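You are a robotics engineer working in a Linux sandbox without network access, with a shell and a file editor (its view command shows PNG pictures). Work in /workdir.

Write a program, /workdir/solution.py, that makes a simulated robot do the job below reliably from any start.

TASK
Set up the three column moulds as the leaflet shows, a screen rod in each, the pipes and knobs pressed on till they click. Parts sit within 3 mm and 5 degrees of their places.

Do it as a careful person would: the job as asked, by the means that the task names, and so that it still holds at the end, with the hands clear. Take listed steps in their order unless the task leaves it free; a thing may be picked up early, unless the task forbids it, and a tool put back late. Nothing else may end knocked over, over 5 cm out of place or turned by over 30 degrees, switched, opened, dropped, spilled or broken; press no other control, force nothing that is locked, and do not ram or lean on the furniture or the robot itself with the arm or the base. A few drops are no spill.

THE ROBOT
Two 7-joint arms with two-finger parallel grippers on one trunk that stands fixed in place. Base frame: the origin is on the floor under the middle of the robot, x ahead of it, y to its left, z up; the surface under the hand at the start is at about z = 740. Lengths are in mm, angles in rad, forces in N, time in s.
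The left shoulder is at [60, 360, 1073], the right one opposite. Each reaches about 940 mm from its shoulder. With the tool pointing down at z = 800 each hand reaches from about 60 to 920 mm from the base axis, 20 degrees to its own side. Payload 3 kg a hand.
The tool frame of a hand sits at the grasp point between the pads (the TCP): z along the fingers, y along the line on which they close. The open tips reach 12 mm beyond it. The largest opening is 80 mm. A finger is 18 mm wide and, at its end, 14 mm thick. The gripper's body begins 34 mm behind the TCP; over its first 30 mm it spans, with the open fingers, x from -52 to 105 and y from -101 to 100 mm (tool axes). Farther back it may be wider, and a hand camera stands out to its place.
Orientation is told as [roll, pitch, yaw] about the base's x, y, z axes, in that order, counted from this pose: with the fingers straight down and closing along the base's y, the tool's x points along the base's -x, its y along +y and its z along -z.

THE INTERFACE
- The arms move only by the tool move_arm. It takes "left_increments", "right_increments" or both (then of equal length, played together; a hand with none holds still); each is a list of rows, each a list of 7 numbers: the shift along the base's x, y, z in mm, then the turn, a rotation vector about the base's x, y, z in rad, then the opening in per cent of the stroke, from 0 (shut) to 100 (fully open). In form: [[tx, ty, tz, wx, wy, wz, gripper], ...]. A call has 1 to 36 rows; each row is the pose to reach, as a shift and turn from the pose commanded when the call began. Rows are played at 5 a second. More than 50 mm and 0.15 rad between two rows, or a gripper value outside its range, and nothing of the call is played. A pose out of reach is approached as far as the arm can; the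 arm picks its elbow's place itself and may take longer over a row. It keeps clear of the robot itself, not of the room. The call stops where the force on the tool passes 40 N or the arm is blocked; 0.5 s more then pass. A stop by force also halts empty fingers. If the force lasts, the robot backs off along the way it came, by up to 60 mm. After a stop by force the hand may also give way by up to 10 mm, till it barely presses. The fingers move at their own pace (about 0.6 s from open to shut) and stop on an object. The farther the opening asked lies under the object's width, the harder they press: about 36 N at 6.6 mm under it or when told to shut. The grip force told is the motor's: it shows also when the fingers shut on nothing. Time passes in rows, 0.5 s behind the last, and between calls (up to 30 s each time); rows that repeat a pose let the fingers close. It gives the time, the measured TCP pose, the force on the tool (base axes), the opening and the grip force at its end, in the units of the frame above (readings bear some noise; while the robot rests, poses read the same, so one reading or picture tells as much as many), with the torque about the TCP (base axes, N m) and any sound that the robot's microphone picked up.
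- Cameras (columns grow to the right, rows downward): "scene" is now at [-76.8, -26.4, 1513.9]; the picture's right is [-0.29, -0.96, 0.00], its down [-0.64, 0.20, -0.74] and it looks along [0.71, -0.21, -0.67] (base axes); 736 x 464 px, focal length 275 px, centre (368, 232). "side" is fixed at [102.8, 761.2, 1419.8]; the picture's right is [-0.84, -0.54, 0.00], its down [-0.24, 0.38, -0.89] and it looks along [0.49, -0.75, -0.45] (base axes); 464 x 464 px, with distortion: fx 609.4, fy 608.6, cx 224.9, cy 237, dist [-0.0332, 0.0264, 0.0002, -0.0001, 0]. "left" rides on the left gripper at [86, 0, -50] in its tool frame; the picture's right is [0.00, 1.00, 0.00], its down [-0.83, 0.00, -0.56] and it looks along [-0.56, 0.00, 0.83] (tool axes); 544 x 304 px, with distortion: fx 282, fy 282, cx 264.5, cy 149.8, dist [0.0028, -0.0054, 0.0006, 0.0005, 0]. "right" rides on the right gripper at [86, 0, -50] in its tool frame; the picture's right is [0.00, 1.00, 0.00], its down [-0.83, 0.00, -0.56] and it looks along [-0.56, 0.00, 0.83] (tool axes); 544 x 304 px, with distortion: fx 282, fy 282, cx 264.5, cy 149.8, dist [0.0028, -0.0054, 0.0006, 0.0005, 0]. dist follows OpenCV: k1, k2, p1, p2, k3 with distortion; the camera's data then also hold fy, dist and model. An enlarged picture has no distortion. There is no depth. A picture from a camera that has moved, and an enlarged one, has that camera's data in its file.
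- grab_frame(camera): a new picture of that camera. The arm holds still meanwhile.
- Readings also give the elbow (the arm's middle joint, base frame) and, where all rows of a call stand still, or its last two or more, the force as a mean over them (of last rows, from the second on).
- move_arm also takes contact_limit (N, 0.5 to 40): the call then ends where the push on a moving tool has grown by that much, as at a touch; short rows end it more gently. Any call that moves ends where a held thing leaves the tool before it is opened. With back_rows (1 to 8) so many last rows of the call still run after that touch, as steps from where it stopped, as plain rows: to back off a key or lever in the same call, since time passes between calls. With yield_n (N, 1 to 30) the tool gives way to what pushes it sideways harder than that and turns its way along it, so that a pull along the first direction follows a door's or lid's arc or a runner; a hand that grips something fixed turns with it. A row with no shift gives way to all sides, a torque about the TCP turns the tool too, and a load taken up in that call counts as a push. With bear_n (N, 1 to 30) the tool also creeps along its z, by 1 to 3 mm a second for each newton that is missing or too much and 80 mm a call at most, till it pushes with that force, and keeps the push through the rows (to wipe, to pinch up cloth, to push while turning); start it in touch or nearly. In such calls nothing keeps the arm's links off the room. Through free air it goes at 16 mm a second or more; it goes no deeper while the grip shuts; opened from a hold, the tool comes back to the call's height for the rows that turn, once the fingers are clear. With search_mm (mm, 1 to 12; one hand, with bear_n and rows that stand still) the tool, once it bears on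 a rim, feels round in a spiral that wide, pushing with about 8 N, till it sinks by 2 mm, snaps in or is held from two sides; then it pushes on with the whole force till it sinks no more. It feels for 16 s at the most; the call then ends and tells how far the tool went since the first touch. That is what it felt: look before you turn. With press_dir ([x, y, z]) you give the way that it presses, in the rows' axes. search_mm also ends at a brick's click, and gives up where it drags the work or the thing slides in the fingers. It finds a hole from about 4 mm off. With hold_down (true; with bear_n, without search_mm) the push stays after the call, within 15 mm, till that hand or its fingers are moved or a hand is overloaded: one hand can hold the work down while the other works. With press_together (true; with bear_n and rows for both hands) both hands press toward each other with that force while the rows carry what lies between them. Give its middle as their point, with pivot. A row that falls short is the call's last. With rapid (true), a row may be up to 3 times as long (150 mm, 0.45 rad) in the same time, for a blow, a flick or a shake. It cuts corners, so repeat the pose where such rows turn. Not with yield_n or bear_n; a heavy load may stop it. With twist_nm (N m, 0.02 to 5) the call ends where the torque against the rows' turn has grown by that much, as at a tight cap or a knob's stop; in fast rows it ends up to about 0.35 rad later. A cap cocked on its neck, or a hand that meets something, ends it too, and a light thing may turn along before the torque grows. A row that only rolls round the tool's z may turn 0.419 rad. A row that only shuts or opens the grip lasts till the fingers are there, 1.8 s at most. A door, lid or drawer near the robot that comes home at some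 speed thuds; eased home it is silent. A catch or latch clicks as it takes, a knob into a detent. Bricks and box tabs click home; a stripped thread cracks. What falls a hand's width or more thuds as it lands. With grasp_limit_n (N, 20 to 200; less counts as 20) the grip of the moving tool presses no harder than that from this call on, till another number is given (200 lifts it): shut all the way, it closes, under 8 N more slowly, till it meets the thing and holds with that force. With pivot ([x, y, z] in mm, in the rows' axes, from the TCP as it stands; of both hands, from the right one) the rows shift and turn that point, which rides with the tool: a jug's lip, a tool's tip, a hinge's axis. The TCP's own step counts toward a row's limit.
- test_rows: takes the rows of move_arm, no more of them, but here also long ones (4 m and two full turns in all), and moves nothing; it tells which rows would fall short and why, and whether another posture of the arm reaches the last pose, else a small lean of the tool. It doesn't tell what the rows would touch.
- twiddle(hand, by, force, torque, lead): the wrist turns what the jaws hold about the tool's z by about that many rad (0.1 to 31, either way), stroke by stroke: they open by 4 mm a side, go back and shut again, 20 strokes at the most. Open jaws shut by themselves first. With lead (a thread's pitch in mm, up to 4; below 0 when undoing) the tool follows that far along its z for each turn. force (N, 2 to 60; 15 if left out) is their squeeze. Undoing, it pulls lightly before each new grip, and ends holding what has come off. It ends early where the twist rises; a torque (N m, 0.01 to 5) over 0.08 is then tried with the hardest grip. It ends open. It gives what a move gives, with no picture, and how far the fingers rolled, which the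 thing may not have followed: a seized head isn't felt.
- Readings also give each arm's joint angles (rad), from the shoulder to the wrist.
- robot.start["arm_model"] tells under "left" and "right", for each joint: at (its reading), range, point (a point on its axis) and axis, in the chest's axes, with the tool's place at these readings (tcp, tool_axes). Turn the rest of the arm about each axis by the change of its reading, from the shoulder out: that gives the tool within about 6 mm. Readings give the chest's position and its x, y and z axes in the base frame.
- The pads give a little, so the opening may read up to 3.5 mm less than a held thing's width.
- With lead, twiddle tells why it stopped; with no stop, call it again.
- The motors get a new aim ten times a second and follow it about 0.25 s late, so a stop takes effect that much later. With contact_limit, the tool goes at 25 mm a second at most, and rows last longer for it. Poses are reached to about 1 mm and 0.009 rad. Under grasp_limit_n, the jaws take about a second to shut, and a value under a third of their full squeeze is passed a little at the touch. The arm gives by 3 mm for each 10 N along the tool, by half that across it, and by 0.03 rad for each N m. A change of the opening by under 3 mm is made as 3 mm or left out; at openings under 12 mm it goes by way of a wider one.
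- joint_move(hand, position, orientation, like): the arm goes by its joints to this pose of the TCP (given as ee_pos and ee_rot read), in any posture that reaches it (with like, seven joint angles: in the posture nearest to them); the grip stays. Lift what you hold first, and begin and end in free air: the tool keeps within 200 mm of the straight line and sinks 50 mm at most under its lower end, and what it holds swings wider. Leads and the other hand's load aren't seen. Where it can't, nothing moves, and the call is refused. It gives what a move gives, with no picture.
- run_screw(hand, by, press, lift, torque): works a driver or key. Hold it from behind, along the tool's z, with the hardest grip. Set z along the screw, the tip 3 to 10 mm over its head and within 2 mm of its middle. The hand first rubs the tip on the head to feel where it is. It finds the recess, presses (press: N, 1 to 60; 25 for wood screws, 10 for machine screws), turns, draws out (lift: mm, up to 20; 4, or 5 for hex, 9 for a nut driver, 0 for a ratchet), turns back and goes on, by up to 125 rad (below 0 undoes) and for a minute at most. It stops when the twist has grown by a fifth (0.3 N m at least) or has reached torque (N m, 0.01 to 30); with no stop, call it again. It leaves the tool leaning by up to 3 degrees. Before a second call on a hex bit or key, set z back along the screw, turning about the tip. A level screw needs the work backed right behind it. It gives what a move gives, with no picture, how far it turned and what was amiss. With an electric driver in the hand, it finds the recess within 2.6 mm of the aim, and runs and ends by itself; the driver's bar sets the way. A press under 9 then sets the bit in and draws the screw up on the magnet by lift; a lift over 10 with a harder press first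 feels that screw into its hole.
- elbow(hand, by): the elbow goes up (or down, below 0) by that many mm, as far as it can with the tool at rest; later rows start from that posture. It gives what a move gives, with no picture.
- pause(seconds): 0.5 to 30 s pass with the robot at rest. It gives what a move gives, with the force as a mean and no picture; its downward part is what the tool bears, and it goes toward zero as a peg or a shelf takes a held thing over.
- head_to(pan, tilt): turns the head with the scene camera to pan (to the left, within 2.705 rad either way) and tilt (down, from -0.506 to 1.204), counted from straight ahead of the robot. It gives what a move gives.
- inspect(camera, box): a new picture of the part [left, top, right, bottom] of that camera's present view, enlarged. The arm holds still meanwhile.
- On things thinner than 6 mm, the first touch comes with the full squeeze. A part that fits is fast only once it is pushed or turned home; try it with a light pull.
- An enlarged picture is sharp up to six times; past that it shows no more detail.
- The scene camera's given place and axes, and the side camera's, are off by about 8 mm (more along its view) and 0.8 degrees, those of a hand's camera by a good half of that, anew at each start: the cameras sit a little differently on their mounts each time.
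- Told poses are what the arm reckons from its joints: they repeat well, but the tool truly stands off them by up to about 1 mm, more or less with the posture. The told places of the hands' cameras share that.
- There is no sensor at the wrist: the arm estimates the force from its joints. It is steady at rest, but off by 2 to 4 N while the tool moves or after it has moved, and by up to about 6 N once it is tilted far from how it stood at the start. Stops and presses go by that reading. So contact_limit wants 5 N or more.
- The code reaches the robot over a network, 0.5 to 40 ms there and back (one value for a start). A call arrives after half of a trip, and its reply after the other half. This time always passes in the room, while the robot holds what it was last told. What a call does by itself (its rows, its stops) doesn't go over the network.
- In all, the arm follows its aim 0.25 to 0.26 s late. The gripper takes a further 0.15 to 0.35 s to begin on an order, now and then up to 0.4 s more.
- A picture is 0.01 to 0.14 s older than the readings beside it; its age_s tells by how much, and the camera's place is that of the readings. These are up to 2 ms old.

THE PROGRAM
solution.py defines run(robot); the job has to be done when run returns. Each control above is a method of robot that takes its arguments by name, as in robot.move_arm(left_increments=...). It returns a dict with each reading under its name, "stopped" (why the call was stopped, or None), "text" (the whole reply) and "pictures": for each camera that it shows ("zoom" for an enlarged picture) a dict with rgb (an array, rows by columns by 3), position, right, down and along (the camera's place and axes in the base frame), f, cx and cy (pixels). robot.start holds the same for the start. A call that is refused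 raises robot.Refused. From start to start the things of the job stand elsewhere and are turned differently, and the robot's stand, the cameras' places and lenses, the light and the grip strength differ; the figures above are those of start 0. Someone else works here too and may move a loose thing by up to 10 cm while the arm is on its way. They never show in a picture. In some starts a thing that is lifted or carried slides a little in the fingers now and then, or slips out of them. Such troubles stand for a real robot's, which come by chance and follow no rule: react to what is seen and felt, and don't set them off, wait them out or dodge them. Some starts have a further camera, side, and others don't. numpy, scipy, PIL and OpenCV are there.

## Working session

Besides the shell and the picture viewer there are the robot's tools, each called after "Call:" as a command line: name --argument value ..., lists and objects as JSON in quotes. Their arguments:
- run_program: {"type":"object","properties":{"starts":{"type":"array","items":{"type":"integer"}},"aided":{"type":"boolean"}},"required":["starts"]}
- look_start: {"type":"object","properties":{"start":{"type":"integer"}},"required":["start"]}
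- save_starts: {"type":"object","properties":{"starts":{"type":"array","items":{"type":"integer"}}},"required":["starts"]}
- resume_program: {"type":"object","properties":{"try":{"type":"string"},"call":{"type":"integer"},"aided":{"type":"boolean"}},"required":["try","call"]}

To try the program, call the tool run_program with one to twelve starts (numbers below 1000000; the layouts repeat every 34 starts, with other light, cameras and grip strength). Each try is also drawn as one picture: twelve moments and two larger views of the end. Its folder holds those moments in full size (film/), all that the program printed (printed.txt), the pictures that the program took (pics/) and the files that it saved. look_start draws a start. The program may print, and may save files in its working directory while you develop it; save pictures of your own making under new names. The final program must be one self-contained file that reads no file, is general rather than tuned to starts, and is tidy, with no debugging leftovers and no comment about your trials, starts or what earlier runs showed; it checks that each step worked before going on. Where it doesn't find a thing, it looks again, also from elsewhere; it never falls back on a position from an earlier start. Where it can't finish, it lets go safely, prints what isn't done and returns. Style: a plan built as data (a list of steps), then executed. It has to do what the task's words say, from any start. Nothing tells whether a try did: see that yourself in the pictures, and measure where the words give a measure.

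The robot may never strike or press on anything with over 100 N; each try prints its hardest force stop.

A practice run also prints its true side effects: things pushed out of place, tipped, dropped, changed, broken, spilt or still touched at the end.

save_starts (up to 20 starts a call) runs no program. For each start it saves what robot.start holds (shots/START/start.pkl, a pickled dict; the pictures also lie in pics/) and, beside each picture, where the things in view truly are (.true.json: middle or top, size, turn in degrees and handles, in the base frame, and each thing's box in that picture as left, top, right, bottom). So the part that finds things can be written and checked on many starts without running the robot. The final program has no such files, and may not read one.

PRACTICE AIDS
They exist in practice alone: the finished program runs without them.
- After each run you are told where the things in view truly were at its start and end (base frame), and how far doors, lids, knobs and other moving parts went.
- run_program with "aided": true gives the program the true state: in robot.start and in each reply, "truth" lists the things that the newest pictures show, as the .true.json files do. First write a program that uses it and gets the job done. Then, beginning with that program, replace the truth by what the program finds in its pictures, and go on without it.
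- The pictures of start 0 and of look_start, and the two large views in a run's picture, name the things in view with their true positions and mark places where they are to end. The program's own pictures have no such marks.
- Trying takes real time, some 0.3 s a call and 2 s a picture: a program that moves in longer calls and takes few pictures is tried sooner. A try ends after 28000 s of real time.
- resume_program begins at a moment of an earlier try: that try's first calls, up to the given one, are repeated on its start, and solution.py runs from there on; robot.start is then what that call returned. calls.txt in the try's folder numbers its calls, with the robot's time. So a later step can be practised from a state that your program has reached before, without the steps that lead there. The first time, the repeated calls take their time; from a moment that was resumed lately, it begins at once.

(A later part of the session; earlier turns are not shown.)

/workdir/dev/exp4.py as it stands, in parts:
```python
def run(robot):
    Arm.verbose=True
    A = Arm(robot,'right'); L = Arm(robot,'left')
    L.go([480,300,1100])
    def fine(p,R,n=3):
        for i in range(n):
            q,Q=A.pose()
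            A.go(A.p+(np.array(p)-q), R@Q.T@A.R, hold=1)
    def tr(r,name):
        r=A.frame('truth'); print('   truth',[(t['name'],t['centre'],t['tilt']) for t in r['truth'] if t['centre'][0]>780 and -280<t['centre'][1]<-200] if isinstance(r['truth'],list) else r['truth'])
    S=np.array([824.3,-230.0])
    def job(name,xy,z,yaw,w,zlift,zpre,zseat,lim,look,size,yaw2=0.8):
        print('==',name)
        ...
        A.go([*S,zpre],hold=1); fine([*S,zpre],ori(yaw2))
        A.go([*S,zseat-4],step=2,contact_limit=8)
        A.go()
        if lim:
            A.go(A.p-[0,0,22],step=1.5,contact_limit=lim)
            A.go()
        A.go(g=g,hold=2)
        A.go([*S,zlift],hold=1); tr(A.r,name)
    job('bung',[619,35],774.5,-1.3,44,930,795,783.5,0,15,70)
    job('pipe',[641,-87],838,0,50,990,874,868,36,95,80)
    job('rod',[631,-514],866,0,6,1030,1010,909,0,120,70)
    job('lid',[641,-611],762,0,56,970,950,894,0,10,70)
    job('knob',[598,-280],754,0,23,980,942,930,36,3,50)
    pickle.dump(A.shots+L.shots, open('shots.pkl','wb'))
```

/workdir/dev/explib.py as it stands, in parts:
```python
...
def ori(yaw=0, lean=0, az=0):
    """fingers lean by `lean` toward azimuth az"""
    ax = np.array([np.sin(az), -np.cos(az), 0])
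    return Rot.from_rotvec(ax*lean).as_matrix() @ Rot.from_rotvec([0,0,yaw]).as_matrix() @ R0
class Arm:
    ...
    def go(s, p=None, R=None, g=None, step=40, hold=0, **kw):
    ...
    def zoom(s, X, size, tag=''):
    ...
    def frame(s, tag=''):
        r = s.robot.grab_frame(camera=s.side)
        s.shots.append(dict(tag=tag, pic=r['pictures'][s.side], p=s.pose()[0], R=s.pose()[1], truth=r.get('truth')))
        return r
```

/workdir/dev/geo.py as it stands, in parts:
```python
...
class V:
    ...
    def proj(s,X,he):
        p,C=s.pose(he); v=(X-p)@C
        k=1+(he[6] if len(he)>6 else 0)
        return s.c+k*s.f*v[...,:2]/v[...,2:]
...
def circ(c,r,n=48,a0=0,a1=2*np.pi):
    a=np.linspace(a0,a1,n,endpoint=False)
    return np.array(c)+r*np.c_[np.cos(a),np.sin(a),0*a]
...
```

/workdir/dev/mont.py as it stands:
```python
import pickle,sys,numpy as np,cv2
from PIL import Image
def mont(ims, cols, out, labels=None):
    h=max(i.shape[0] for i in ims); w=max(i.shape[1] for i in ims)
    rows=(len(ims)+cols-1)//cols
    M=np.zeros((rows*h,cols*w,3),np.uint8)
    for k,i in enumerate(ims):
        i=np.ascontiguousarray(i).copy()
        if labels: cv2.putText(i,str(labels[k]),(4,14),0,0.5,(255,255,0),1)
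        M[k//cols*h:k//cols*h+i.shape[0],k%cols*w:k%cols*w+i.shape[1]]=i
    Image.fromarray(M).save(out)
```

Call:
run_program --starts '[0]' --aided true

```text
start 0: the program crashed; ended at 65 s after 65 calls; force stops 0; side effects: column screen0 is still touched; picture: runs/007_start0/film.png
truly, at the start (base frame, mm): foot bung middle [619.0, 35.0, 757.0], turned -112.0 degrees; flower screen rod middle [631.0, -514.0, 811.0], turned -110.0 degrees; guide lid middle [641.0, -611.0, 750.0], turned -61.0 degrees; foot bung middle [737.0, -23.0, 757.0], turned -91.0 degrees; flower screen rod middle [727.0, -518.0, 811.0], turned -84.0 degrees; guide lid middle [754.0, -614.0, 750.0], turned -88.0 degrees; foot bung middle [885.0, 38.0, 757.0], turned -83.0 degrees; flower screen rod middle [814.0, -512.0, 811.0], turned -106.0 degrees; guide lid middle [830.0, -626.0, 750.0], turned -91.0 degrees; pipe yoke middle [692.0, -325.0, 745.0], turned -85.0 degrees; mould pipe middle [641.0, -87.0, 795.0], turned 27.0 degrees; pull knob middle [608.0, -211.0, 751.0], turned 18.0 degrees; mould pipe middle [727.0, -110.0, 795.0], turned 2.0 degrees; pull knob middle [598.0, -280.0, 751.0], turned -6.0 degrees; mould pipe middle [847.0, -107.0, 795.0], turned 19.0 degrees; pull knob middle [612.0, -373.0, 751.0], turned -5.0 degrees
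truly, at the end (base frame, mm): foot bung middle [826.0, -230.0, 765.0], turned 8.0 degrees; flower screen rod middle [824.0, -230.0, 956.0], turned -64.0 degrees; guide lid middle [641.0, -611.0, 750.0], turned -61.0 degrees; foot bung middle [737.0, -23.0, 757.0], turned -91.0 degrees; flower screen rod middle [727.0, -518.0, 811.0], turned -84.0 degrees; guide lid middle [754.0, -614.0, 750.0], turned -88.0 degrees; foot bung middle [885.0, 38.0, 757.0], turned -83.0 degrees; flower screen rod middle [814.0, -512.0, 811.0], turned -106.0 degrees; guide lid middle [830.0, -626.0, 750.0], turned -91.0 degrees; pipe yoke middle [692.0, -325.0, 745.0], turned -85.0 degrees; mould pipe middle [826.0, -230.0, 825.0], turned 73.0 degrees; pull knob middle [608.0, -211.0, 751.0], turned 18.0 degrees; mould pipe middle [727.0, -110.0, 795.0], turned 2.0 degrees; pull knob middle [598.0, -280.0, 751.0], turned -6.0 degrees; mould pipe middle [847.0, -107.0, 795.0], turned 19.0 degrees; pull knob middle [612.0, -373.0, 751.0], turned -5.0 degrees
 -229.7  867.8] rot [-0.003, -0.014, 0.806] F [0.8, -0.7, 1.6] w 65.5 None []
right go [ 824.3 -230.   990. ] at [ 821.9 -230.7  969.3] rot [-0.004, 0.0, 0.805] F [0.3, 0.2, 0.5] w 65.5 None []
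   truth [('foot bung', [826.0, -230.0, 765.0], 0), ('mould pipe', [826.0, -230.0, 825.0], 0)]
== rod
right go [ 631. -514. 1030.] at [ 631.4 -514.4 1029.7] rot [0.002, -0.002, -0.002] F [1.0, 0.3, 0.3] w 22.2 None []
right go [ 631. -514.  926.] at [ 631.4 -514.8  925.7] rot [0.0, 0.0, 0.0] F [0.6, -0.9, 1.1] w 22.2 None []
right go [ 631. -514.  866.] at [ 631.2 -514.4  865.7] rot [0.0, 0.0, 0.0] F [0.8, 0.8, 0.0] w 22.2 None []
right go [ 631. -514.  866.] at [ 631.2 -514.4  865.8] rot [0.0, 0.0, 0.0] F [0.7, 0.8, -0.2] w 5.2 None []
35.7
right go [ 631. -514. 1030.] at [ 631.3 -514.6 1029.9] rot [0.0, 0.0, 0.0] F [1.2, -1.3, 1.7] w 5.2 None []
right go [ 824.3 -230.  1030. ] at [ 824.8 -230.8 1030.4] rot [-0.004, 0.002, 0.799] F [-0.5, 1.1, 1.1] w 5.2 None []
right go [ 824.3 -230.  1035. ] at [ 824.6 -230.1 1034.6] rot [-0.002, 0.003, 0.799] F [0.8, 0.6, -0.1] w 5.2 None []
right go [ 824.3 -230.  1010. ] at [ 824.9 -230.  1010. ] rot [-0.002, 0.003, 0.799] F [0.1, 0.3, 0.2] w 5.2 None []
right go [ 823.7 -230.  1010. ] at [ 824.3 -230.  1009.4] rot [0.003, -0.004, 0.8] F [0.4, 0.4, 0.1] w 5.2 None []
right go [ 823.7 -230.  1010.6] at [ 824.3 -230.2 1010.3] rot [-0.002, 0.003, 0.799] F [1.4, 0.3, -0.3] w 5.2 None []
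right go [ 823.7 -229.8 1010.3] at [ 824.3 -230.2 1010.3] rot [-0.002, 0.003, 0.799] F [1.4, 0.3, -0.3] w 5.2 None []
Traceback (most recent call last):
  File "solution.py", line 77, in run
    job('rod',[631,-514],866,0,6,1030,1010,909,0,120,70)
    ~~~^^^^^^^^^^^^^^^^^^^^^^^^^^^^^^^^^^^^^^^^^^^^^^^^^
  File "solution.py", line 68, in job
    A.go([*S,zseat-4],step=2,contact_limit=8)
    ~~~~^^^^^^^^^^^^^^^^^^^^^^^^^^^^^^^^^^^^^
  File "solution.py", line 23, in go
    s.r = s.robot.move_arm(**{s.side+'_increments': rows}, **kw)
          ~~~~~~~~~~~~~~~~^^^^^^^^^^^^^^^^^^^^^^^^^^^^^^^^^^^^^^
Refused: the rows must be a list of 1 to 36 entries
```

```bash
cd /workdir; head -50 runs/007_start0/printed.txt | cut -c1-260; cat runs/007_start0/calls.txt | sed -n '14,42p' | tr '\n' ';'
```

```text
left go [ 480.  300. 1100.] at [ 479.1  299.8 1100.2] rot [-0.002, -0.002, -0.002] F [0.3, 0.7, 0.3] w 79.9 None []
== bung
right go [619.  35. 930.] at [618.5  35.  930.2] rot [-0.002, -0.004, -1.302] F [-0.4, -0.4, 1.1] w 59.9 None []
right go [619.   35.  834.5] at [618.4  34.9 833.9] rot [0.0, 0.0, -1.298] F [-0.6, -1.0, 1.5] w 59.9 None []
right go [619.   35.  774.5] at [619.1  34.  774.6] rot [0.003, 0.002, -1.302] F [1.5, -0.8, 1.2] w 59.9 None []
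right go [619.   35.  774.5] at [619.   34.3 774.5] rot [0.007, 0.005, -1.302] F [0.2, -3.0, 0.8] w 42.5 None []
35.5
right go [619.  35. 930.] at [618.5  34.3 929.9] rot [0.005, 0.002, -1.299] F [0.4, 0.8, -0.3] w 42.5 None []
right go [ 824.3 -230.   930. ] at [ 823.8 -230.4  930. ] rot [0.0, 0.002, 0.792] F [0.7, 1.4, 0.4] w 42.5 None []
right go [ 824.3 -230.   820. ] at [ 823.9 -230.4  819.4] rot [0.0, 0.002, 0.801] F [-0.2, -0.4, -0.9] w 42.5 None []
right go [ 824.3 -230.   795. ] at [ 824.  -230.   794.7] rot [0.0, 0.002, 0.801] F [-0.1, 0.5, 1.2] w 42.5 None []
right go [ 824.6 -230.   795.3] at [ 824.  -230.1  794.9] rot [0.0, 0.002, 0.801] F [-0.2, 0.5, 1.2] w 42.5 None []
right go [ 824.9 -229.9  795.4] at [ 824.7 -230.5  795.5] rot [0.0, 0.002, 0.801] F [-0.4, 0.3, 0.2] w 42.5 None []
right go [ 824.5 -229.4  794.9] at [ 824.3 -229.1  794.7] rot [0.004, -0.007, 0.801] F [0.2, -0.4, -1.1] w 42.5 None []
right go [ 824.3 -230.   779.5] at [ 824.6 -229.8  782.1] rot [0.005, -0.007, 0.801] F [-0.4, 1.0, 5.7] w 42.5 None []
right go [ 824.3 -230.   779.5] at [ 824.6 -229.8  782.1] rot [0.005, -0.007, 0.801] F [-0.4, 1.2, 5.7] w 42.5 None []
right go [ 824.3 -230.   779.5] at [ 824.6 -229.9  782.1] rot [0.005, -0.007, 0.801] F [0.6, -0.1, 1.2] w 59.6 None []
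right go [ 824.3 -230.   930. ] at [ 824.3 -230.6  930.1] rot [0.004, -0.007, 0.801] F [0.6, 0.6, 0.7] w 59.6 None []
   truth [('foot bung', [825.0, -230.0, 765.0], 0)]
== pipe
right go [641. -87. 990.] at [640.5 -86.7 990. ] rot [-0.004, 0.002, -0.002] F [1.6, -0.6, 0.5] w 65.5 None []
right go [641. -87. 898.] at [640.7 -87.1 898.2] rot [-0.004, 0.002, 0.0] F [-0.5, 0.1, 1.5] w 65.5 None []
right go [641. -87. 838.] at [640.8 -86.8 837.7] rot [-0.004, 0.002, 0.0] F [0.2, 0.2, 0.6] w 65.5 None []
right go [641. -87. 838.] at [640.8 -86.8 837.8] rot [-0.004, 0.002, 0.0] F [0.1, 0.1, 0.6] w 48.8 None []
36.1
right go [641. -87. 990.] at [640.8 -87.7 990.4] rot [-0.004, 0.002, 0.0] F [1.3, 1.2, 0.1] w 48.5 None []
right go [ 824.3 -230.   990. ] at [ 823.9 -230.6  990.3] rot [0.007, 0.0, 0.798] F [0.6, -0.2, 0.9] w 48.5 None []
right go [ 824.3 -230.   899. ] at [ 823.8 -230.6  898.7] rot [-0.002, -0.002, 0.805] F [0.9, -0.9, -0.2] w 48.5 None []
right go [ 824.3 -230.   874. ] at [ 824.2 -230.6  873.7] rot [-0.002, -0.002, 0.805] F [0.9, -0.6, 0.3] w 48.5 None []
right go [ 824.4 -229.4  874.3] at [ 824.6 -229.4  874.6] rot [0.007, 0.002, 0.796] F [0.7, -0.8, 1.3] w 48.5 None []
right go [ 824.1 -230.   873.7] at [ 824.1 -229.8  873.6] rot [-0.002, -0.002, 0.796] F [0.5, -0.7, 0.5] w 48.5 None []
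right go [ 824.3 -230.2  874.1] at [ 824.1 -229.9  873.9] rot [-0.002, -0.002, 0.804] F [0.9, -1.6, 0.2] w 48.5 None []
right go [ 824.3 -230.   864. ] at [ 824.7 -229.9  869.4] rot [0.0, -0.002, 0.804] F [2.2, -0.1, 1.3] w 48.5 stopped in row 6 (right hand): the force on the tool changed by as much as was asked; the commanded pose now lies on the row's line, as far along as th
right go [ 824.7 -229.9  869.4] at [ 824.7 -230.   869.4] rot [-0.002, -0.002, 0.804] F [2.2, 0.0, 1.7] w 48.5 None []
right go [ 824.7 -229.9  847.4] at [ 826.1 -229.1  867.9] rot [-0.003, -0.012, 0.806] F [-6.4, 0.5, 34.1] w 48.5 None ['heard: snap']
right go [ 826.1 -229.1  867.9] at [ 826.2 -229.   867.9] rot [-0.003, -0.014, 0.806] F [-6.0, 0.6, 33.6] w 48.5 None []
right go [ 826.1 -229.1  867.9] at [ 826.6 -229.7  867.8] rot [-0.003, -0.014, 0.806] F [0.8, -0.7, 1.6] w 65.5 None []
right go [ 824.3 -230.   990. ] at [ 821.9 -230.7  969.3] rot [-0.004, 0.0, 0.805] F [0.3, 0.2, 0.5] w 65.5 None []
   truth [('foot bung', [826.0, -230.0, 765.0], 0), ('mould pipe', [826.0, -230.0, 825.0], 0)]
== rod
right go [ 631. -514. 1030.] at [ 631.4 -514.4 1029.7] rot [0.002, -0.002, -0.002] F [1.0, 0.3, 0.3] w 22.2 None []
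right go [ 631. -514.  926.] at [ 631.4 -514.8  925.7] rot [0.0, 0.0, 0.0] F [0.6, -0.9, 1.1] w 22.2 None []
right go [ 631. -514.  866.] at [ 631.2 -514.4  865.7] rot [0.0, 0.0, 0.0] F [0.8, 0.8, 0.0] w 22.2 None []
right go [ 631. -514.  866.] at [ 631.2 -514.4  865.8] rot [0.0, 0.0, 0.0] F [0.7, 0.8, -0.2] w 5.2 None []
35.7
right go [ 631. -514. 1030.] at [ 631.3 -514.6 1029.9] rot [0.0, 0.0, 0.0] F [1.2, -1.3, 1.7] w 5.2 None []
right go [ 824.3 -230.  1030. ] at [ 824.8 -230.8 1030.4] rot [-0.004, 0.002, 0.799] F [-0.5, 1.1, 1.1] w 5.2 None []
right go [ 824.3 -230.  1035. ] at [ 824.6 -230.1 1034.6] rot [-0.002, 0.003, 0.799] F [0.8, 0.6, -0.1] w 5.2 None []
right go [ 824.3 -230.  1010. ] at [ 824.9 -230.  1010. ] rot [-0.002, 0.003, 0.799] F [0.1, 0.3, 0.2] w 5.2 None []
right go [ 823.7 -230.  1010. ] at [ 824.3 -230.  1009.4] rot [0.003, -0.004, 0.8] F [0.4, 0.4, 0.1] w 5.2 None []
14 15.1 s inspect;15 16.0 s move_arm;16 16.9 s move_arm;17 17.9 s move_arm;18 18.8 s move_arm;19 20.9 s move_arm;20 21.6 s move_arm;21 23.3 s move_arm;22 24.8 s move_arm;23 24.8 s grab_frame;24 26.9 s move_arm;25 28.2 s move_arm;26 28.2 s inspect;27 29.3 s move_arm;28 29.4 s grab_frame;29 31.1 s move_arm;30 32.6 s move_arm;31 32.6 s grab_frame;32 32.6 s inspect;33 34.5 s move_arm;34 35.8 s move_arm;35 35.8 s grab_frame;36 35.8 s inspect;37 36.7 s move_arm;38 37.6 s move_arm;39 38.5 s move_arm;40 39.4 s move_arm;41 41.4 s move_arm;42 42.1 s move_arm;
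```

```bash
cd /workdir && grep -o "stopped in row.*" runs/007_start0/printed.txt; python3 -c "
import sys,glob; sys.path.insert(0,'dev')
from mont import *
fs=sorted(glob.glob('runs/007_start0/pics/*.png'))[4:]
print(len(fs))
I=[0,1,2,3,4,5,6,7,9,10,11,12,13,14,16,17,18,19]
mont([np.array(Image.open(fs[i]))[::-1,::-1,:3] for i in I],3,'pics/a.png',I)
im=Image.open('pics/a.png'); im.resize((im.width*3//4,im.height*3//4),Image.LANCZOS).save('pics/a.png')
"
```

```text
stopped in row 6 (right hand): the force on the tool changed by as much as was asked; the commanded pose now lies on the row's line, as far along as the tool got ["stopped in row 6 (right hand): the force on the tool changed by as much as was asked; the commanded pose now lies on the row's line, as far along as the tool got"]
20
```

View /workdir/pics/a.png

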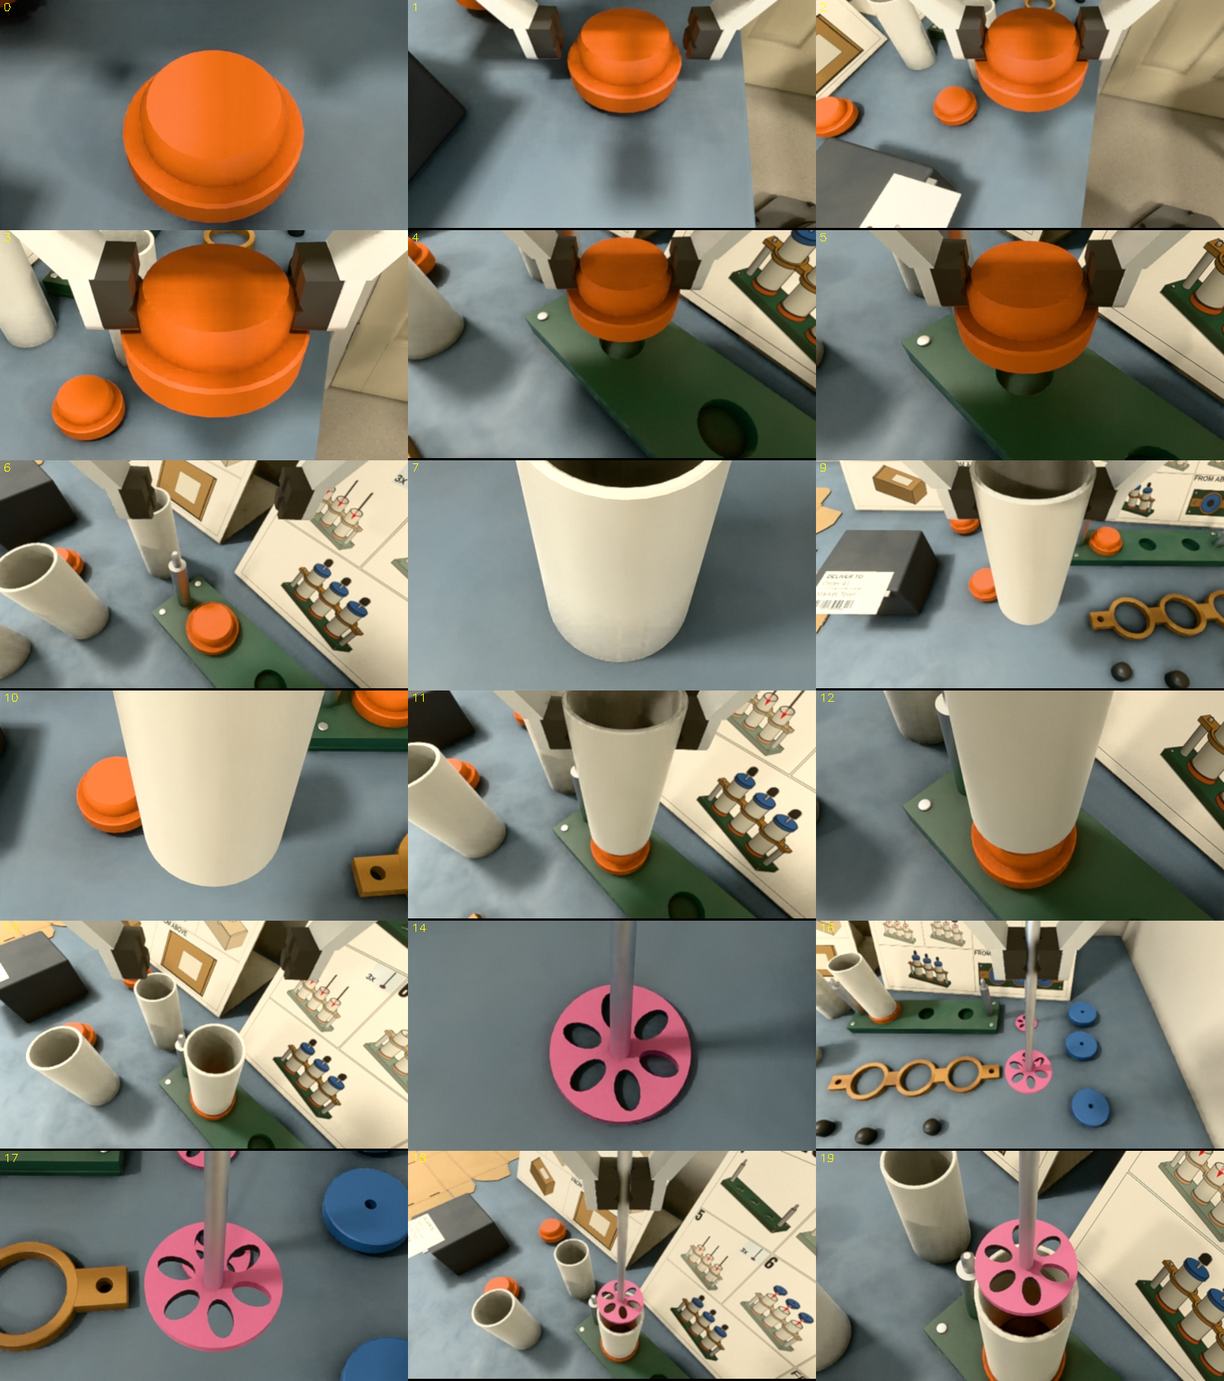

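```bash
cd /workdir && tail -3 runs/007_start0/calls.txt; python3 - <<'EOF'
s=open('dev/exp4.py').read()
s=s.replace("    L.go([480,300,1100])\n","")
s=s.replace("A.go([*S,zseat-4],step=2,contact_limit=8)","A.go([*S,zseat-4],step=4,contact_limit=8)")
i=s.index("    job('bung'"); j=s.index("    job('lid'")
s=s[:i]+"""    A.g=0
    A.go([*S,906],step=4,contact_limit=8); A.go(g=25,hold=2); A.go([*S,1000],hold=1); tr(0,0); A.zoom([*S,900],80,'rod placed')
"""+s[j:]
s=s.replace("    pickle.dump","""    A.go([600,-450,1050],ori(0))
    L.go([640,150,1050],ori(-1.7)); L.go([700,100,1000],ori(-3.5))
    az=np.arctan2(38-360,885-60); d=np.array([np.cos(az),np.sin(az),0]); R=ori(az-np.pi,0.63,az); P=np.array([885,38,761])-8*d
    L.go(P-60*d+[0,0,150],R,hold=1); print(L.r['left_joint angles'])
    L.go(P-20*d+[0,0,60],R,hold=1); print(L.r['left_joint angles']); L.frame('far')
    L.go(P,R,hold=2,step=10,contact_limit=10); print(L.r['left_joint angles'],L.r['left_elbow']); L.frame('far')
    robot.inspect(camera='side',box=[0,180,280,460]); robot.inspect(camera='scene',box=[190,160,350,260])
    L.go(g=0,hold=3); L.go(P+[0,0,40]-10*d,R,step=10,hold=1); L.frame('far')
    L.go(P+[0,0,2]+4*d,R,step=10,hold=2); print(L.r['left_joint angles'])
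    L.go(P+[0,0,2]+10*d,R,step=10,hold=2); print(L.r['left_joint angles'])
    pickle.dump""")
open('dev/exp5.py','w').write(s)
EOF
cat dev/explib.py dev/exp5.py > solution.py
```

```text
62 63.2 s move_arm
63 64.2 s move_arm
64 65.1 s move_arm
```

Call:
resume_program --try "runs/007_start0" --call 64 --aided true

```text
start 0: the program ran to its end; ended at 144 s after 66 calls; force stops 1, the hardest at 42 N; side effects: column bung2 is still touched; picture: runs/008_start0/film.png
truly, at the start (base frame, mm): foot bung middle [619.0, 35.0, 757.0], turned -112.0 degrees; flower screen rod middle [631.0, -514.0, 811.0], turned -110.0 degrees; guide lid middle [641.0, -611.0, 750.0], turned -61.0 degrees; foot bung middle [737.0, -23.0, 757.0], turned -91.0 degrees; flower screen rod middle [727.0, -518.0, 811.0], turned -84.0 degrees; guide lid middle [754.0, -614.0, 750.0], turned -88.0 degrees; foot bung middle [885.0, 38.0, 757.0], turned -83.0 degrees; flower screen rod middle [814.0, -512.0, 811.0], turned -106.0 degrees; guide lid middle [830.0, -626.0, 750.0], turned -91.0 degrees; pipe yoke middle [692.0, -325.0, 745.0], turned -85.0 degrees; mould pipe middle [641.0, -87.0, 795.0], turned 27.0 degrees; pull knob middle [608.0, -211.0, 751.0], turned 18.0 degrees; mould pipe middle [727.0, -110.0, 795.0], turned 2.0 degrees; pull knob middle [598.0, -280.0, 751.0], turned -6.0 degrees; mould pipe middle [847.0, -107.0, 795.0], turned 19.0 degrees; pull knob middle [612.0, -373.0, 751.0], turned -5.0 degrees
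truly, at the end (base frame, mm): foot bung middle [825.0, -230.0, 765.0], turned 9.0 degrees; flower screen rod middle [826.0, -230.0, 853.0], turned -65.0 degrees; guide lid middle [825.0, -230.0, 882.0], turned -14.0 degrees; foot bung middle [737.0, -23.0, 757.0], turned -91.0 degrees; flower screen rod middle [727.0, -518.0, 811.0], turned -84.0 degrees; guide lid middle [754.0, -614.0, 750.0], turned -88.0 degrees; foot bung middle [887.0, 37.0, 758.0], turned -82.0 degrees; flower screen rod middle [814.0, -512.0, 811.0], turned -106.0 degrees; guide lid middle [830.0, -626.0, 750.0], turned -91.0 degrees; pipe yoke middle [692.0, -325.0, 745.0], turned -85.0 degrees; mould pipe middle [825.0, -230.0, 825.0], turned 73.0 degrees; pull knob middle [608.0, -211.0, 751.0], turned 18.0 degrees; mould pipe middle [727.0, -110.0, 795.0], turned 2.0 degrees; pull knob middle [826.0, -230.0, 923.0], turned 37.0 degrees; mould pipe middle [847.0, -107.0, 795.0], turned 19.0 degrees; pull knob middle [612.0, -373.0, 751.0], turned -5.0 degrees
, 0.799] F [1.4, -0.5, 0.8] w 38.9 None []
right go [ 824.3 -230.   980. ] at [ 821.5 -231.3  960.3] rot [0.0, -0.008, 0.799] F [0.6, -0.7, 1.5] w 38.9 None []
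   truth [('foot bung', [825.0, -230.0, 765.0], 0), ('flower screen rod', [826.0, -230.0, 853.0], 0), ('guide lid', [825.0, -230.0, 882.0], 0), ('mould pipe', [825.0, -230.0, 825.0], 0), ('pull knob', [826.0, -230.0, 923.0], 0)]
right go [ 600. -450. 1050.] at [ 599.8 -449.7 1049.9] rot [0.007, -0.002, -0.004] F [0.8, -0.5, 1.0] w 38.9 None []
left go [ 640.  150. 1050.] at [ 640.   149.8 1049.8] rot [-0.005, 0.0, -1.703] F [0.9, 0.8, -0.9] w 79.9 None []
left go [ 700.  100. 1000.] at [ 699.9  100.1 1000.5] rot [0.003, -0.002, 2.782] F [1.2, 1.0, -0.7] w 79.9 None []
left go [821.7  62.7 911. ] at [821.1  62.8 910.7] rot [0.004, 0.627, 2.772] F [-1.1, 2.8, -2.0] w 79.9 None []
[0.255, 0.826, 0.126, 1.496, -0.269, 0.204, -2.958]
left go [858.9  48.2 821. ] at [858.5  48.6 821. ] rot [0.004, 0.628, 2.772] F [-2.1, 1.8, -2.4] w 79.9 None []
[0.272, 1.152, 0.127, 1.141, -0.286, 0.234, -2.967]
left go [877.5  40.9 761. ] at [862.   47.1 808.9] rot [0.002, 0.627, 2.772] F [-0.1, 1.8, -1.7] w 79.9 stopped in row 3 (left hand): the force on the tool changed by as much as was asked; the commanded pose now lies on the row's line, as far along as the tool got ["stopped in row 3 (left hand): the force on the tool changed by as much as was asked; the commanded pose now lies on the row's line, as far along as the tool got"]
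[0.274, 1.197, 0.131, 1.086, -0.29, 0.244, -2.971] [369.0, 262.0, 1112.1]
left go [862.   47.1 808.9] at [862.8  46.9 809. ] rot [0.002, 0.632, 2.772] F [0.2, 1.9, -2.3] w 0.0 None []
left go [868.2  44.5 801. ] at [868.6  44.1 800.7] rot [0.002, 0.63, 2.771] F [-0.9, 1.3, -0.6] w 0.0 None []
left go [881.3  39.5 763. ] at [887.8  35.  793.1] rot [0.0, 0.656, 2.768] F [-1.5, 2.1, -2.3] w 8.1 stopped in row 7 (left hand): the force on the tool passed its limit at 42 N (the readings are from after the stop); the commanded pose is now the measured one ['stops so far: 1, the hardest at 42 N', 'stopped in row 7 (left hand): the force on the tool passed its limit at 42 N (the readings are from after the stop); the commanded pose is now the measured one']
[0.295, 1.429, 0.168, 0.709, -0.279, 0.36, -3.023]
left go [886.9  37.3 763. ] at [892.7  36.4 789.8] rot [0.0, 0.658, 2.77] F [-5.8, 3.6, 29.2] w 0.0 None ['stops so far: 1, the hardest at 42 N']
[0.347, 1.531, 0.065, 0.52, -0.087, 0.435, -3.119]
```

```bash
cd /workdir; head -42 runs/008_start0/printed.txt | cut -c1-175 | sed 's/right go //'; python3 -c "
import sys,glob; sys.path.insert(0,'dev')
from mont import *
S=pickle.load(open('runs/008_start0/shots.pkl','rb'))
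print([(i,s['tag']) for i,s in enumerate(S)])
I=[1,2,4,6,7,8,9,10,13,14,15,17]
fs=sorted(glob.glob('runs/008_start0/pics/*zoom.png'))[-2:]
mont([S[i]['pic']['rgb'][::-1,::-1] for i in I],3,'pics/a.png',I)
mont([np.array(Image.open(f))[...,:3] for f in fs],2,'pics/b.png')
im=Image.open('pics/a.png'); im.resize((im.width*3//4,im.height*3//4),Image.LANCZOS).save('pics/a.png')
"
```

```text
[ 824.3 -230.   906. ] at [ 824.4 -230.   907.6] rot [-0.002, 0.004, 0.799] F [0.4, 0.0, 4.7] w 5.2 None []
[ 824.3 -230.   906. ] at [ 824.4 -230.1  905.5] rot [-0.002, 0.004, 0.799] F [1.3, -1.0, 1.3] w 20.4 None []
[ 824.3 -230.  1000. ] at [ 824.2 -229.9 1000.7] rot [0.004, 0.002, 0.799] F [1.2, 0.3, -0.1] w 20.4 None []
   truth [('foot bung', [825.0, -230.0, 765.0], 0), ('flower screen rod', [824.0, -230.0, 853.0], 0), ('mould pipe', [825.0, -230.0, 825.0], 0)]
== lid
[ 641. -611.  970.] at [ 642.5 -610.   969.8] rot [0.005, -0.005, 0.0] F [-0.7, -1.0, -0.4] w 71.4 None []
[ 641. -611.  822.] at [ 641.5 -611.1  821.8] rot [0.007, -0.005, 0.0] F [0.3, 0.1, 0.1] w 71.4 None []
[ 641. -611.  762.] at [ 641.1 -611.3  761.5] rot [0.007, -0.005, -0.002] F [1.6, 0.4, 0.7] w 71.4 None []
[ 641. -611.  762.] at [ 641.  -611.2  761.4] rot [0.007, -0.005, 0.0] F [1.6, 0.0, 0.4] w 55.1 None []
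35.7
[ 641. -611.  970.] at [ 640.6 -610.9  969.9] rot [0.005, -0.005, -0.002] F [2.0, -0.2, 1.5] w 55.1 None []
[ 824.3 -230.   970. ] at [ 824.3 -230.1  969.7] rot [0.002, -0.003, 0.8] F [1.5, -0.4, -0.6] w 55.1 None []
[ 824.3 -230.   975. ] at [ 823.9 -230.1  974.8] rot [0.003, -0.003, 0.798] F [1.2, 0.2, -1.1] w 55.1 None []
[ 824.3 -230.   950. ] at [ 823.9 -230.1  949.3] rot [0.003, -0.003, 0.798] F [0.6, 0.5, 0.7] w 55.1 None []
[ 824.7 -229.9  950.7] at [ 824.8 -230.3  949.8] rot [0.004, -0.003, 0.806] F [-0.6, -0.2, 0.8] w 55.1 None []
[ 824.2 -229.6  950.9] at [ 824.1 -230.3  950.2] rot [-0.002, 0.003, 0.798] F [0.0, -0.1, 1.2] w 55.1 None []
[ 824.4 -229.3  950.7] at [ 824.2 -229.2  950. ] rot [0.0, 0.003, 0.798] F [-0.1, -0.6, 0.5] w 55.1 None []
[ 824.3 -230.   890. ] at [ 824.3 -229.9  893.4] rot [0.002, -0.002, 0.799] F [1.2, -0.3, 7.2] w 55.1 None []
[ 824.3 -230.   890. ] at [ 824.4 -229.9  893.4] rot [0.003, -0.002, 0.799] F [1.3, -0.4, 7.5] w 55.1 None []
[ 824.3 -230.   890. ] at [ 824.3 -230.1  893.5] rot [0.003, -0.002, 0.799] F [1.8, -1.2, 1.2] w 72.2 None []
[ 824.3 -230.   970. ] at [ 824.1 -230.4  969.5] rot [0.002, -0.002, 0.799] F [1.2, -0.4, -0.1] w 72.2 None []
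   truth [('foot bung', [825.0, -230.0, 765.0], 0), ('flower screen rod', [824.0, -230.0, 853.0], 0), ('guide lid', [824.0, -230.0, 882.0], 0), ('mould pipe', [825.0, -230.0, 
== knob
[ 598. -280.  980.] at [ 597.9 -280.   979.6] rot [0.005, -0.005, -0.003] F [1.7, 1.5, 1.6] w 39.2 None []
[ 598. -280.  814.] at [ 598.4 -280.5  813.4] rot [0.004, 0.0, 0.0] F [-0.9, -0.2, 0.3] w 39.2 None []
[ 598. -280.  754.] at [ 597.7 -280.1  754. ] rot [0.004, 0.0, 0.001] F [0.5, -0.5, 0.8] w 39.2 None []
[ 598. -280.  754.] at [ 597.7 -280.   753.6] rot [0.004, 0.0, 0.001] F [0.2, -0.8, 1.1] w 21.8 None []
36.6
[ 598. -280.  980.] at [ 598.2 -280.2  979.6] rot [0.004, -0.003, 0.0] F [-0.3, 0.2, -0.4] w 21.8 None []
[ 824.3 -230.   980. ] at [ 824.7 -230.3  979. ] rot [0.006, -0.003, 0.801] F [0.7, -0.9, 0.0] w 21.8 None []
[ 824.3 -230.   967. ] at [ 824.6 -230.9  966.6] rot [0.006, -0.004, 0.799] F [1.1, 0.5, -0.1] w 21.8 None []
[ 824.3 -230.   942. ] at [ 824.3 -230.1  941.3] rot [0.006, -0.004, 0.799] F [0.4, -0.3, 0.5] w 21.8 None []
[ 824.3 -229.9  942.7] at [ 824.6 -229.8  943.3] rot [0.002, 0.003, 0.799] F [0.5, 0.5, 0.7] w 21.8 None []
[ 824.  -230.1  941.4] at [ 824.5 -230.1  940.9] rot [-0.007, 0.0, 0.808] F [-0.1, 0.1, 0.0] w 21.8 None []
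[ 823.8 -230.   942.5] at [ 823.3 -229.9  941.7] rot [0.005, -0.003, 0.8] F [0.2, -0.1, 1.5] w 21.8 None []
[ 824.3 -230.   926. ] at [ 824.5 -230.1  926.5] rot [0.003, -0.003, 0.8] F [1.5, 1.2, 1.9] w 21.8 None []
[ 824.3 -230.   926. ] at [ 824.4 -230.   926.4] rot [0.005, -0.003, 0.8] F [1.5, 1.1, 2.6] w 21.8 None []
[ 824.3 -230.   904. ] at [ 826.6 -229.2  923.5] rot [-0.004, -0.018, 0.799] F [-0.6, -0.6, 29.2] w 21.8 None ['heard: snap']
[ 826.6 -229.2  923.5] at [ 826.7 -229.5  923.5] rot [-0.003, -0.019, 0.799] F [-0.6, 0.0, 29.4] w 21.8 None []
[ 826.6 -229.2  923.5] at [ 827.5 -229.8  924. ] rot [-0.003, -0.019, 0.799] F [1.4, -0.5, 0.8] w 38.9 None []
[ 824.3 -230.   980. ] at [ 821.5 -231.3  960.3] rot [0.0, -0.008, 0.799] F [0.6, -0.7, 1.5] w 38.9 None []
   truth [('foot bung', [825.0, -230.0, 765.0], 0), ('flower screen rod', [826.0, -230.0, 853.0], 0), ('guide lid', [825.0, -230.0, 882.0], 0), ('mould pipe', [825.0, -230.0, 
[(0, 'truth'), (1, 'rod placed'), (2, 'lid pre'), (3, 'lid open'), (4, 'lid held'), (5, 'lid held'), (6, 'lid over'), (7, 'lid over'), (8, 'truth'), (9, 'knob pre'), (10, 'knob open'), (11, 'knob held'), (12, 'knob held'), (13, 'knob over'), (14, 'knob over'), (15, 'truth'), (16, 'far'), (17, 'far'), (18, 'far')]
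```

View /workdir/pics/a.png

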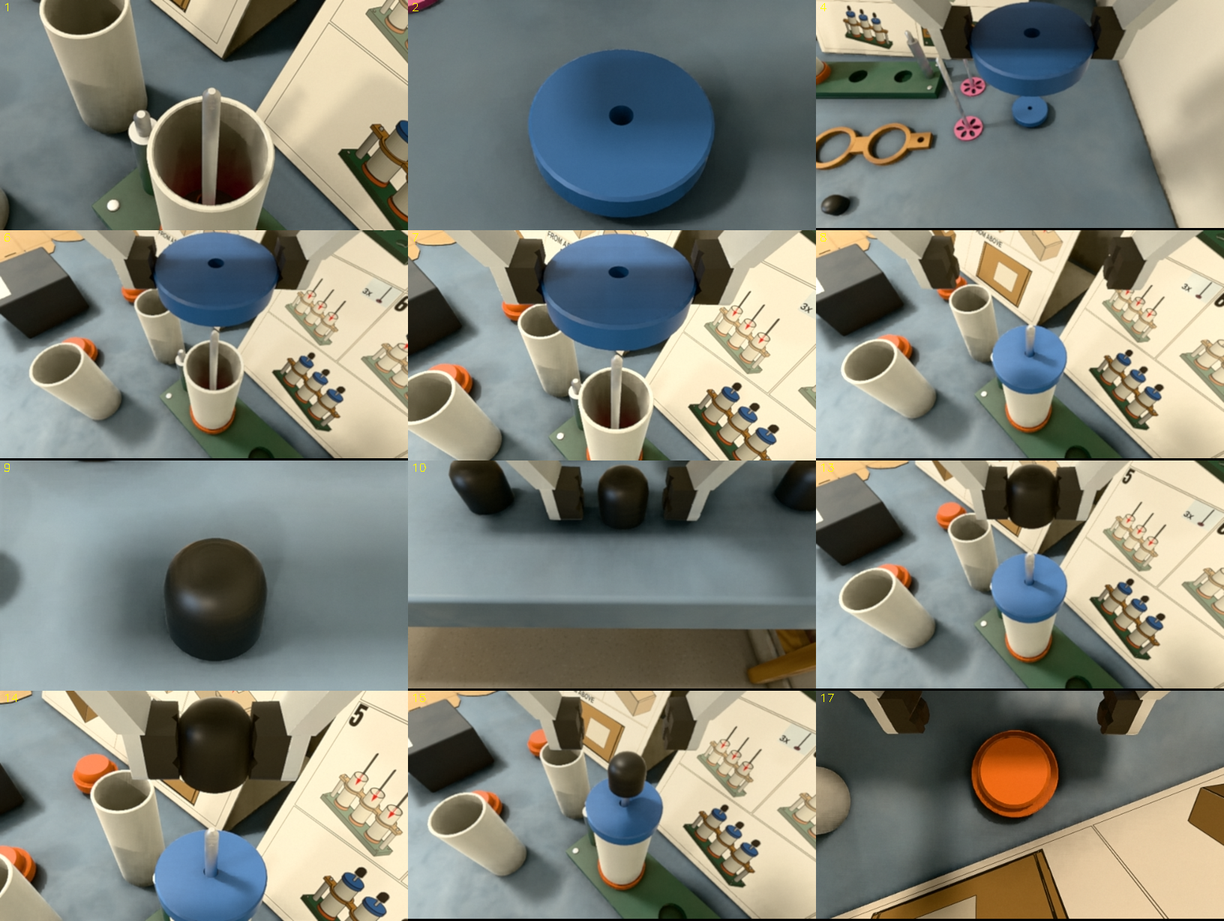

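View /workdir/pics/b.png

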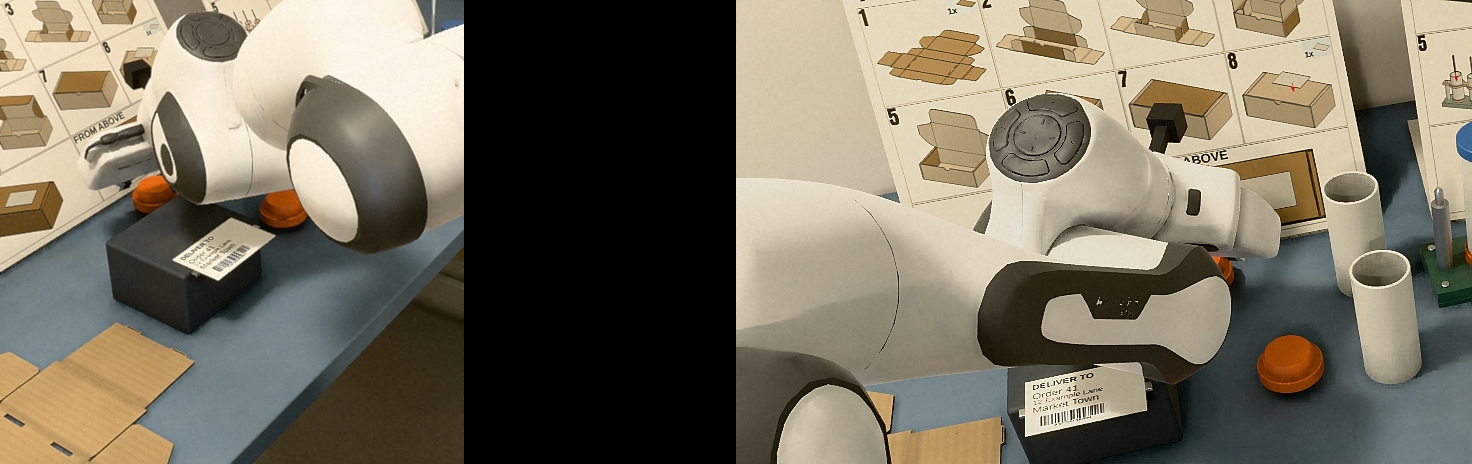

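```bash
cd /workdir && cat > dev/stat.py <<'EOF'
import sys; sys.path.insert(0,'dev')
from geo import *
HE=pickle.load(open('dev/he.pkl','rb'))
for s in HE:
    S=pickle.load(open(f'runs/006_start{s}/shots.pkl','rb'))[:12]
    A=np.vstack([np.c_[q['R'],np.eye(3)] for q in S]); b=np.concatenate([q['pic']['position']-q['p'] for q in S])
    A=np.vstack([A,np.c_[np.zeros((3,3)),np.eye(3)]*0.05]); b=np.r_[b,0,0,0]
    x=np.linalg.lstsq(A,b,rcond=None)[0]; print(s,'mount',x[:3],'bias',x[3:],'rms',(A@x-b).std().round(3))
print()
H={'foot bung':(0,34),'guide lid':(15,20),'flower screen rod':(20,4),'pull knob':(0,14),'mould pipe':(23.7,110),'pipe yoke':(29,10)}
for s in HE:
    S=pickle.load(open(f'runs/006_start{s}/shots.pkl','rb')); he=HE[s][:7]; o={}
    for q in S[:3]:
        v=V(q); hsv=cv2.cvtColor(v.im/255,cv2.COLOR_RGB2HSV)
        def add(n,P):
            uv=v.proj(P,he); uv=uv[(uv>2).all(1)&(uv<[540,225]).all(1)].round().astype(int)
            o.setdefault(n,[]).extend(hsv[uv[:,1],uv[:,0]])
        for t in q['truth']:
            if t['name'] in H: r,z=H[t['name']]; add(t['name'].split()[-1],circ([*t['centre'][:2],740+z],r+1e-3+(3 if r==0 else 0),12))
        add('table',np.array([[x,y,740] for x in(580,620,660,780) for y in (-730,-560,-400,-200,-50,100)]))
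        add('base',np.array([[824,y,758] for y in (-270,-350)])); add('box',np.array([[770,y,810] for y in (100,130,160)]))
    print(s,' '.join('%s %3d %.2f %.2f|'%(n,*np.median(l,0)) for n,l in sorted(o.items())))
# leaflet lean by photo-consistency
S=pickle.load(open('runs/005_start0/shots.pkl','rb')); he=np.load('dev/x0.npy')[:7]
Vs=[V(S[i]) for i in (0,6,9,15,18,21)]
def f(x):
    y,h=np.meshgrid(np.arange(-420,-230,2.),np.arange(20,190,2.))
    P=np.stack([x[0]+x[1]*(y+400)+h*np.tan(x[2]),y,740+h],-1); I=[]
    for v in Vs:
        uv=v.proj(P,he).astype(np.float32); g=cv2.GaussianBlur(v.im.mean(2),(0,0),1.5); g=g-cv2.GaussianBlur(g,(0,0),8); g[225:]=np.nan
        I.append(cv2.remap(g,uv[...,0],uv[...,1],1,borderValue=np.nan))
    return np.nanmean(np.nanvar(I,0,ddof=1))
from scipy.optimize import minimize
import warnings; warnings.simplefilter('ignore')
best=min(((f([a,0.081,b]),a,b) for a in np.arange(886,898,2.) for b in np.arange(.3,.65,.03)))
r=minimize(f,[best[1],.081,best[2]],method='Nelder-Mead',options=dict(maxfev=120)); print(r.x,np.degrees(r.x[2]))
# left wrist in the far posture
m=pickle.load(open('shots/0/start.pkl','rb'))['arm_model']['left']
def fk(q):
    T=np.eye(4); out=[]
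    for a,p,d in zip(m['axis'],m['point'],np.array(q)-m['at']):
        out.append((T[:3,:3]@p+T[:3,3]+[0,0,1073],T[:3,:3]@a))
        R=Rot.from_rotvec(np.array(a)*d).as_matrix(); M=np.eye(4); M[:3,:3]=R; M[:3,3]=p-R@p; T=T@M
    return out
for q in ([0.274, 1.197, 0.131, 1.086, -0.29, 0.244, -2.971],[0.347, 1.531, 0.065, 0.52, -0.087, 0.435, -3.119]): print(fk(q)[5])
EOF
mv dev/stat.py dev/stats1.py; python3 dev/stats1.py
```

```text
1 mount [ 86.179   0.015 -50.236] bias [0.523 0.323 0.67 ] rms 0.109
2 mount [ 86.075  -0.092 -50.521] bias [-0.616  0.084  0.429] rms 0.149
3 mount [ 86.133   0.043 -50.302] bias [ 0.608 -0.329  0.901] rms 0.102
4 mount [ 85.999  -0.137 -49.864] bias [-0.625 -0.374  1.169] rms 0.158
6 mount [ 85.571  -0.006 -49.269] bias [-0.771  0.565  1.242] rms 0.099
10 mount [ 86.113  -0.129 -50.451] bias [-0.586  0.084  0.594] rms 0.096
11 mount [ 86.139   0.043 -50.244] bias [0.417 0.363 0.767] rms 0.145
14 mount [ 86.251   0.112 -50.566] bias [0.31  0.629 0.727] rms 0.113

1 base 102 0.29 0.39| box  28 0.17 0.39| bung  17 0.70 0.98| knob  32 0.39 0.25| lid 211 0.52 0.57| pipe  32 0.21 0.94| rod 349 0.46 0.79| table 149 0.04 0.47| yoke  29 0.67 0.79|
2 base 125 0.27 0.37| box  44 0.06 0.35| bung  18 0.68 0.90| knob  40 0.27 0.21| lid 211 0.59 0.57| pipe  42 0.13 0.86| rod 343 0.43 0.74| table 200 0.14 0.50| yoke  32 0.62 0.68|
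3 base 148 0.34 0.40| box 196 0.10 0.42| bung  19 0.65 0.92| knob  80 0.06 0.24| lid 212 0.64 0.63| pipe  90 0.04 0.95| rod 333 0.40 0.75| table 205 0.25 0.54| yoke  34 0.56 0.72|
4 base 117 0.26 0.40| box  41 0.09 0.43| bung  19 0.70 1.00| knob  37 0.28 0.23| lid 211 0.58 0.59| pipe  42 0.14 0.98| rod 344 0.45 0.81| table 200 0.12 0.50| yoke  31 0.63 0.77|
6 base 116 0.31 0.32| box  42 0.10 0.27| bung  23 0.90 0.90| knob  41 0.42 0.17| lid 210 0.60 0.53| pipe  42 0.16 0.79| rod 343 0.43 0.63| table 195 0.16 0.43| yoke  33 0.65 0.63|
10 base 125 0.26 0.38| box  47 0.05 0.40| bung  18 0.70 0.96| knob  43 0.25 0.23| lid 211 0.58 0.56| pipe  43 0.13 0.91| rod 342 0.44 0.78| table 201 0.15 0.53| yoke  32 0.60 0.74|
11 base 117 0.33 0.32| box  49 0.12 0.30| bung  22 0.87 0.92| knob  46 0.40 0.14| lid 209 0.65 0.50| pipe  42 0.16 0.83| rod 344 0.46 0.69| table 185 0.14 0.43| yoke  33 0.69 0.65|
14 base 151 0.34 0.39| box 222 0.10 0.43| bung  23 0.76 1.00| knob  39 0.06 0.20| lid 213 0.66 0.62| pipe  42 0.06 0.89| rod 333 0.45 0.60| table 210 0.23 0.50| yoke  31 0.59 0.70|
[888.226   0.077   0.523] 29.98100781204111
(array([689.199, 131.16 , 926.146]), array([0.486, 0.868, 0.099]))
(array([711.648, 110.489, 899.328]), array([0.38 , 0.925, 0.012]))
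```

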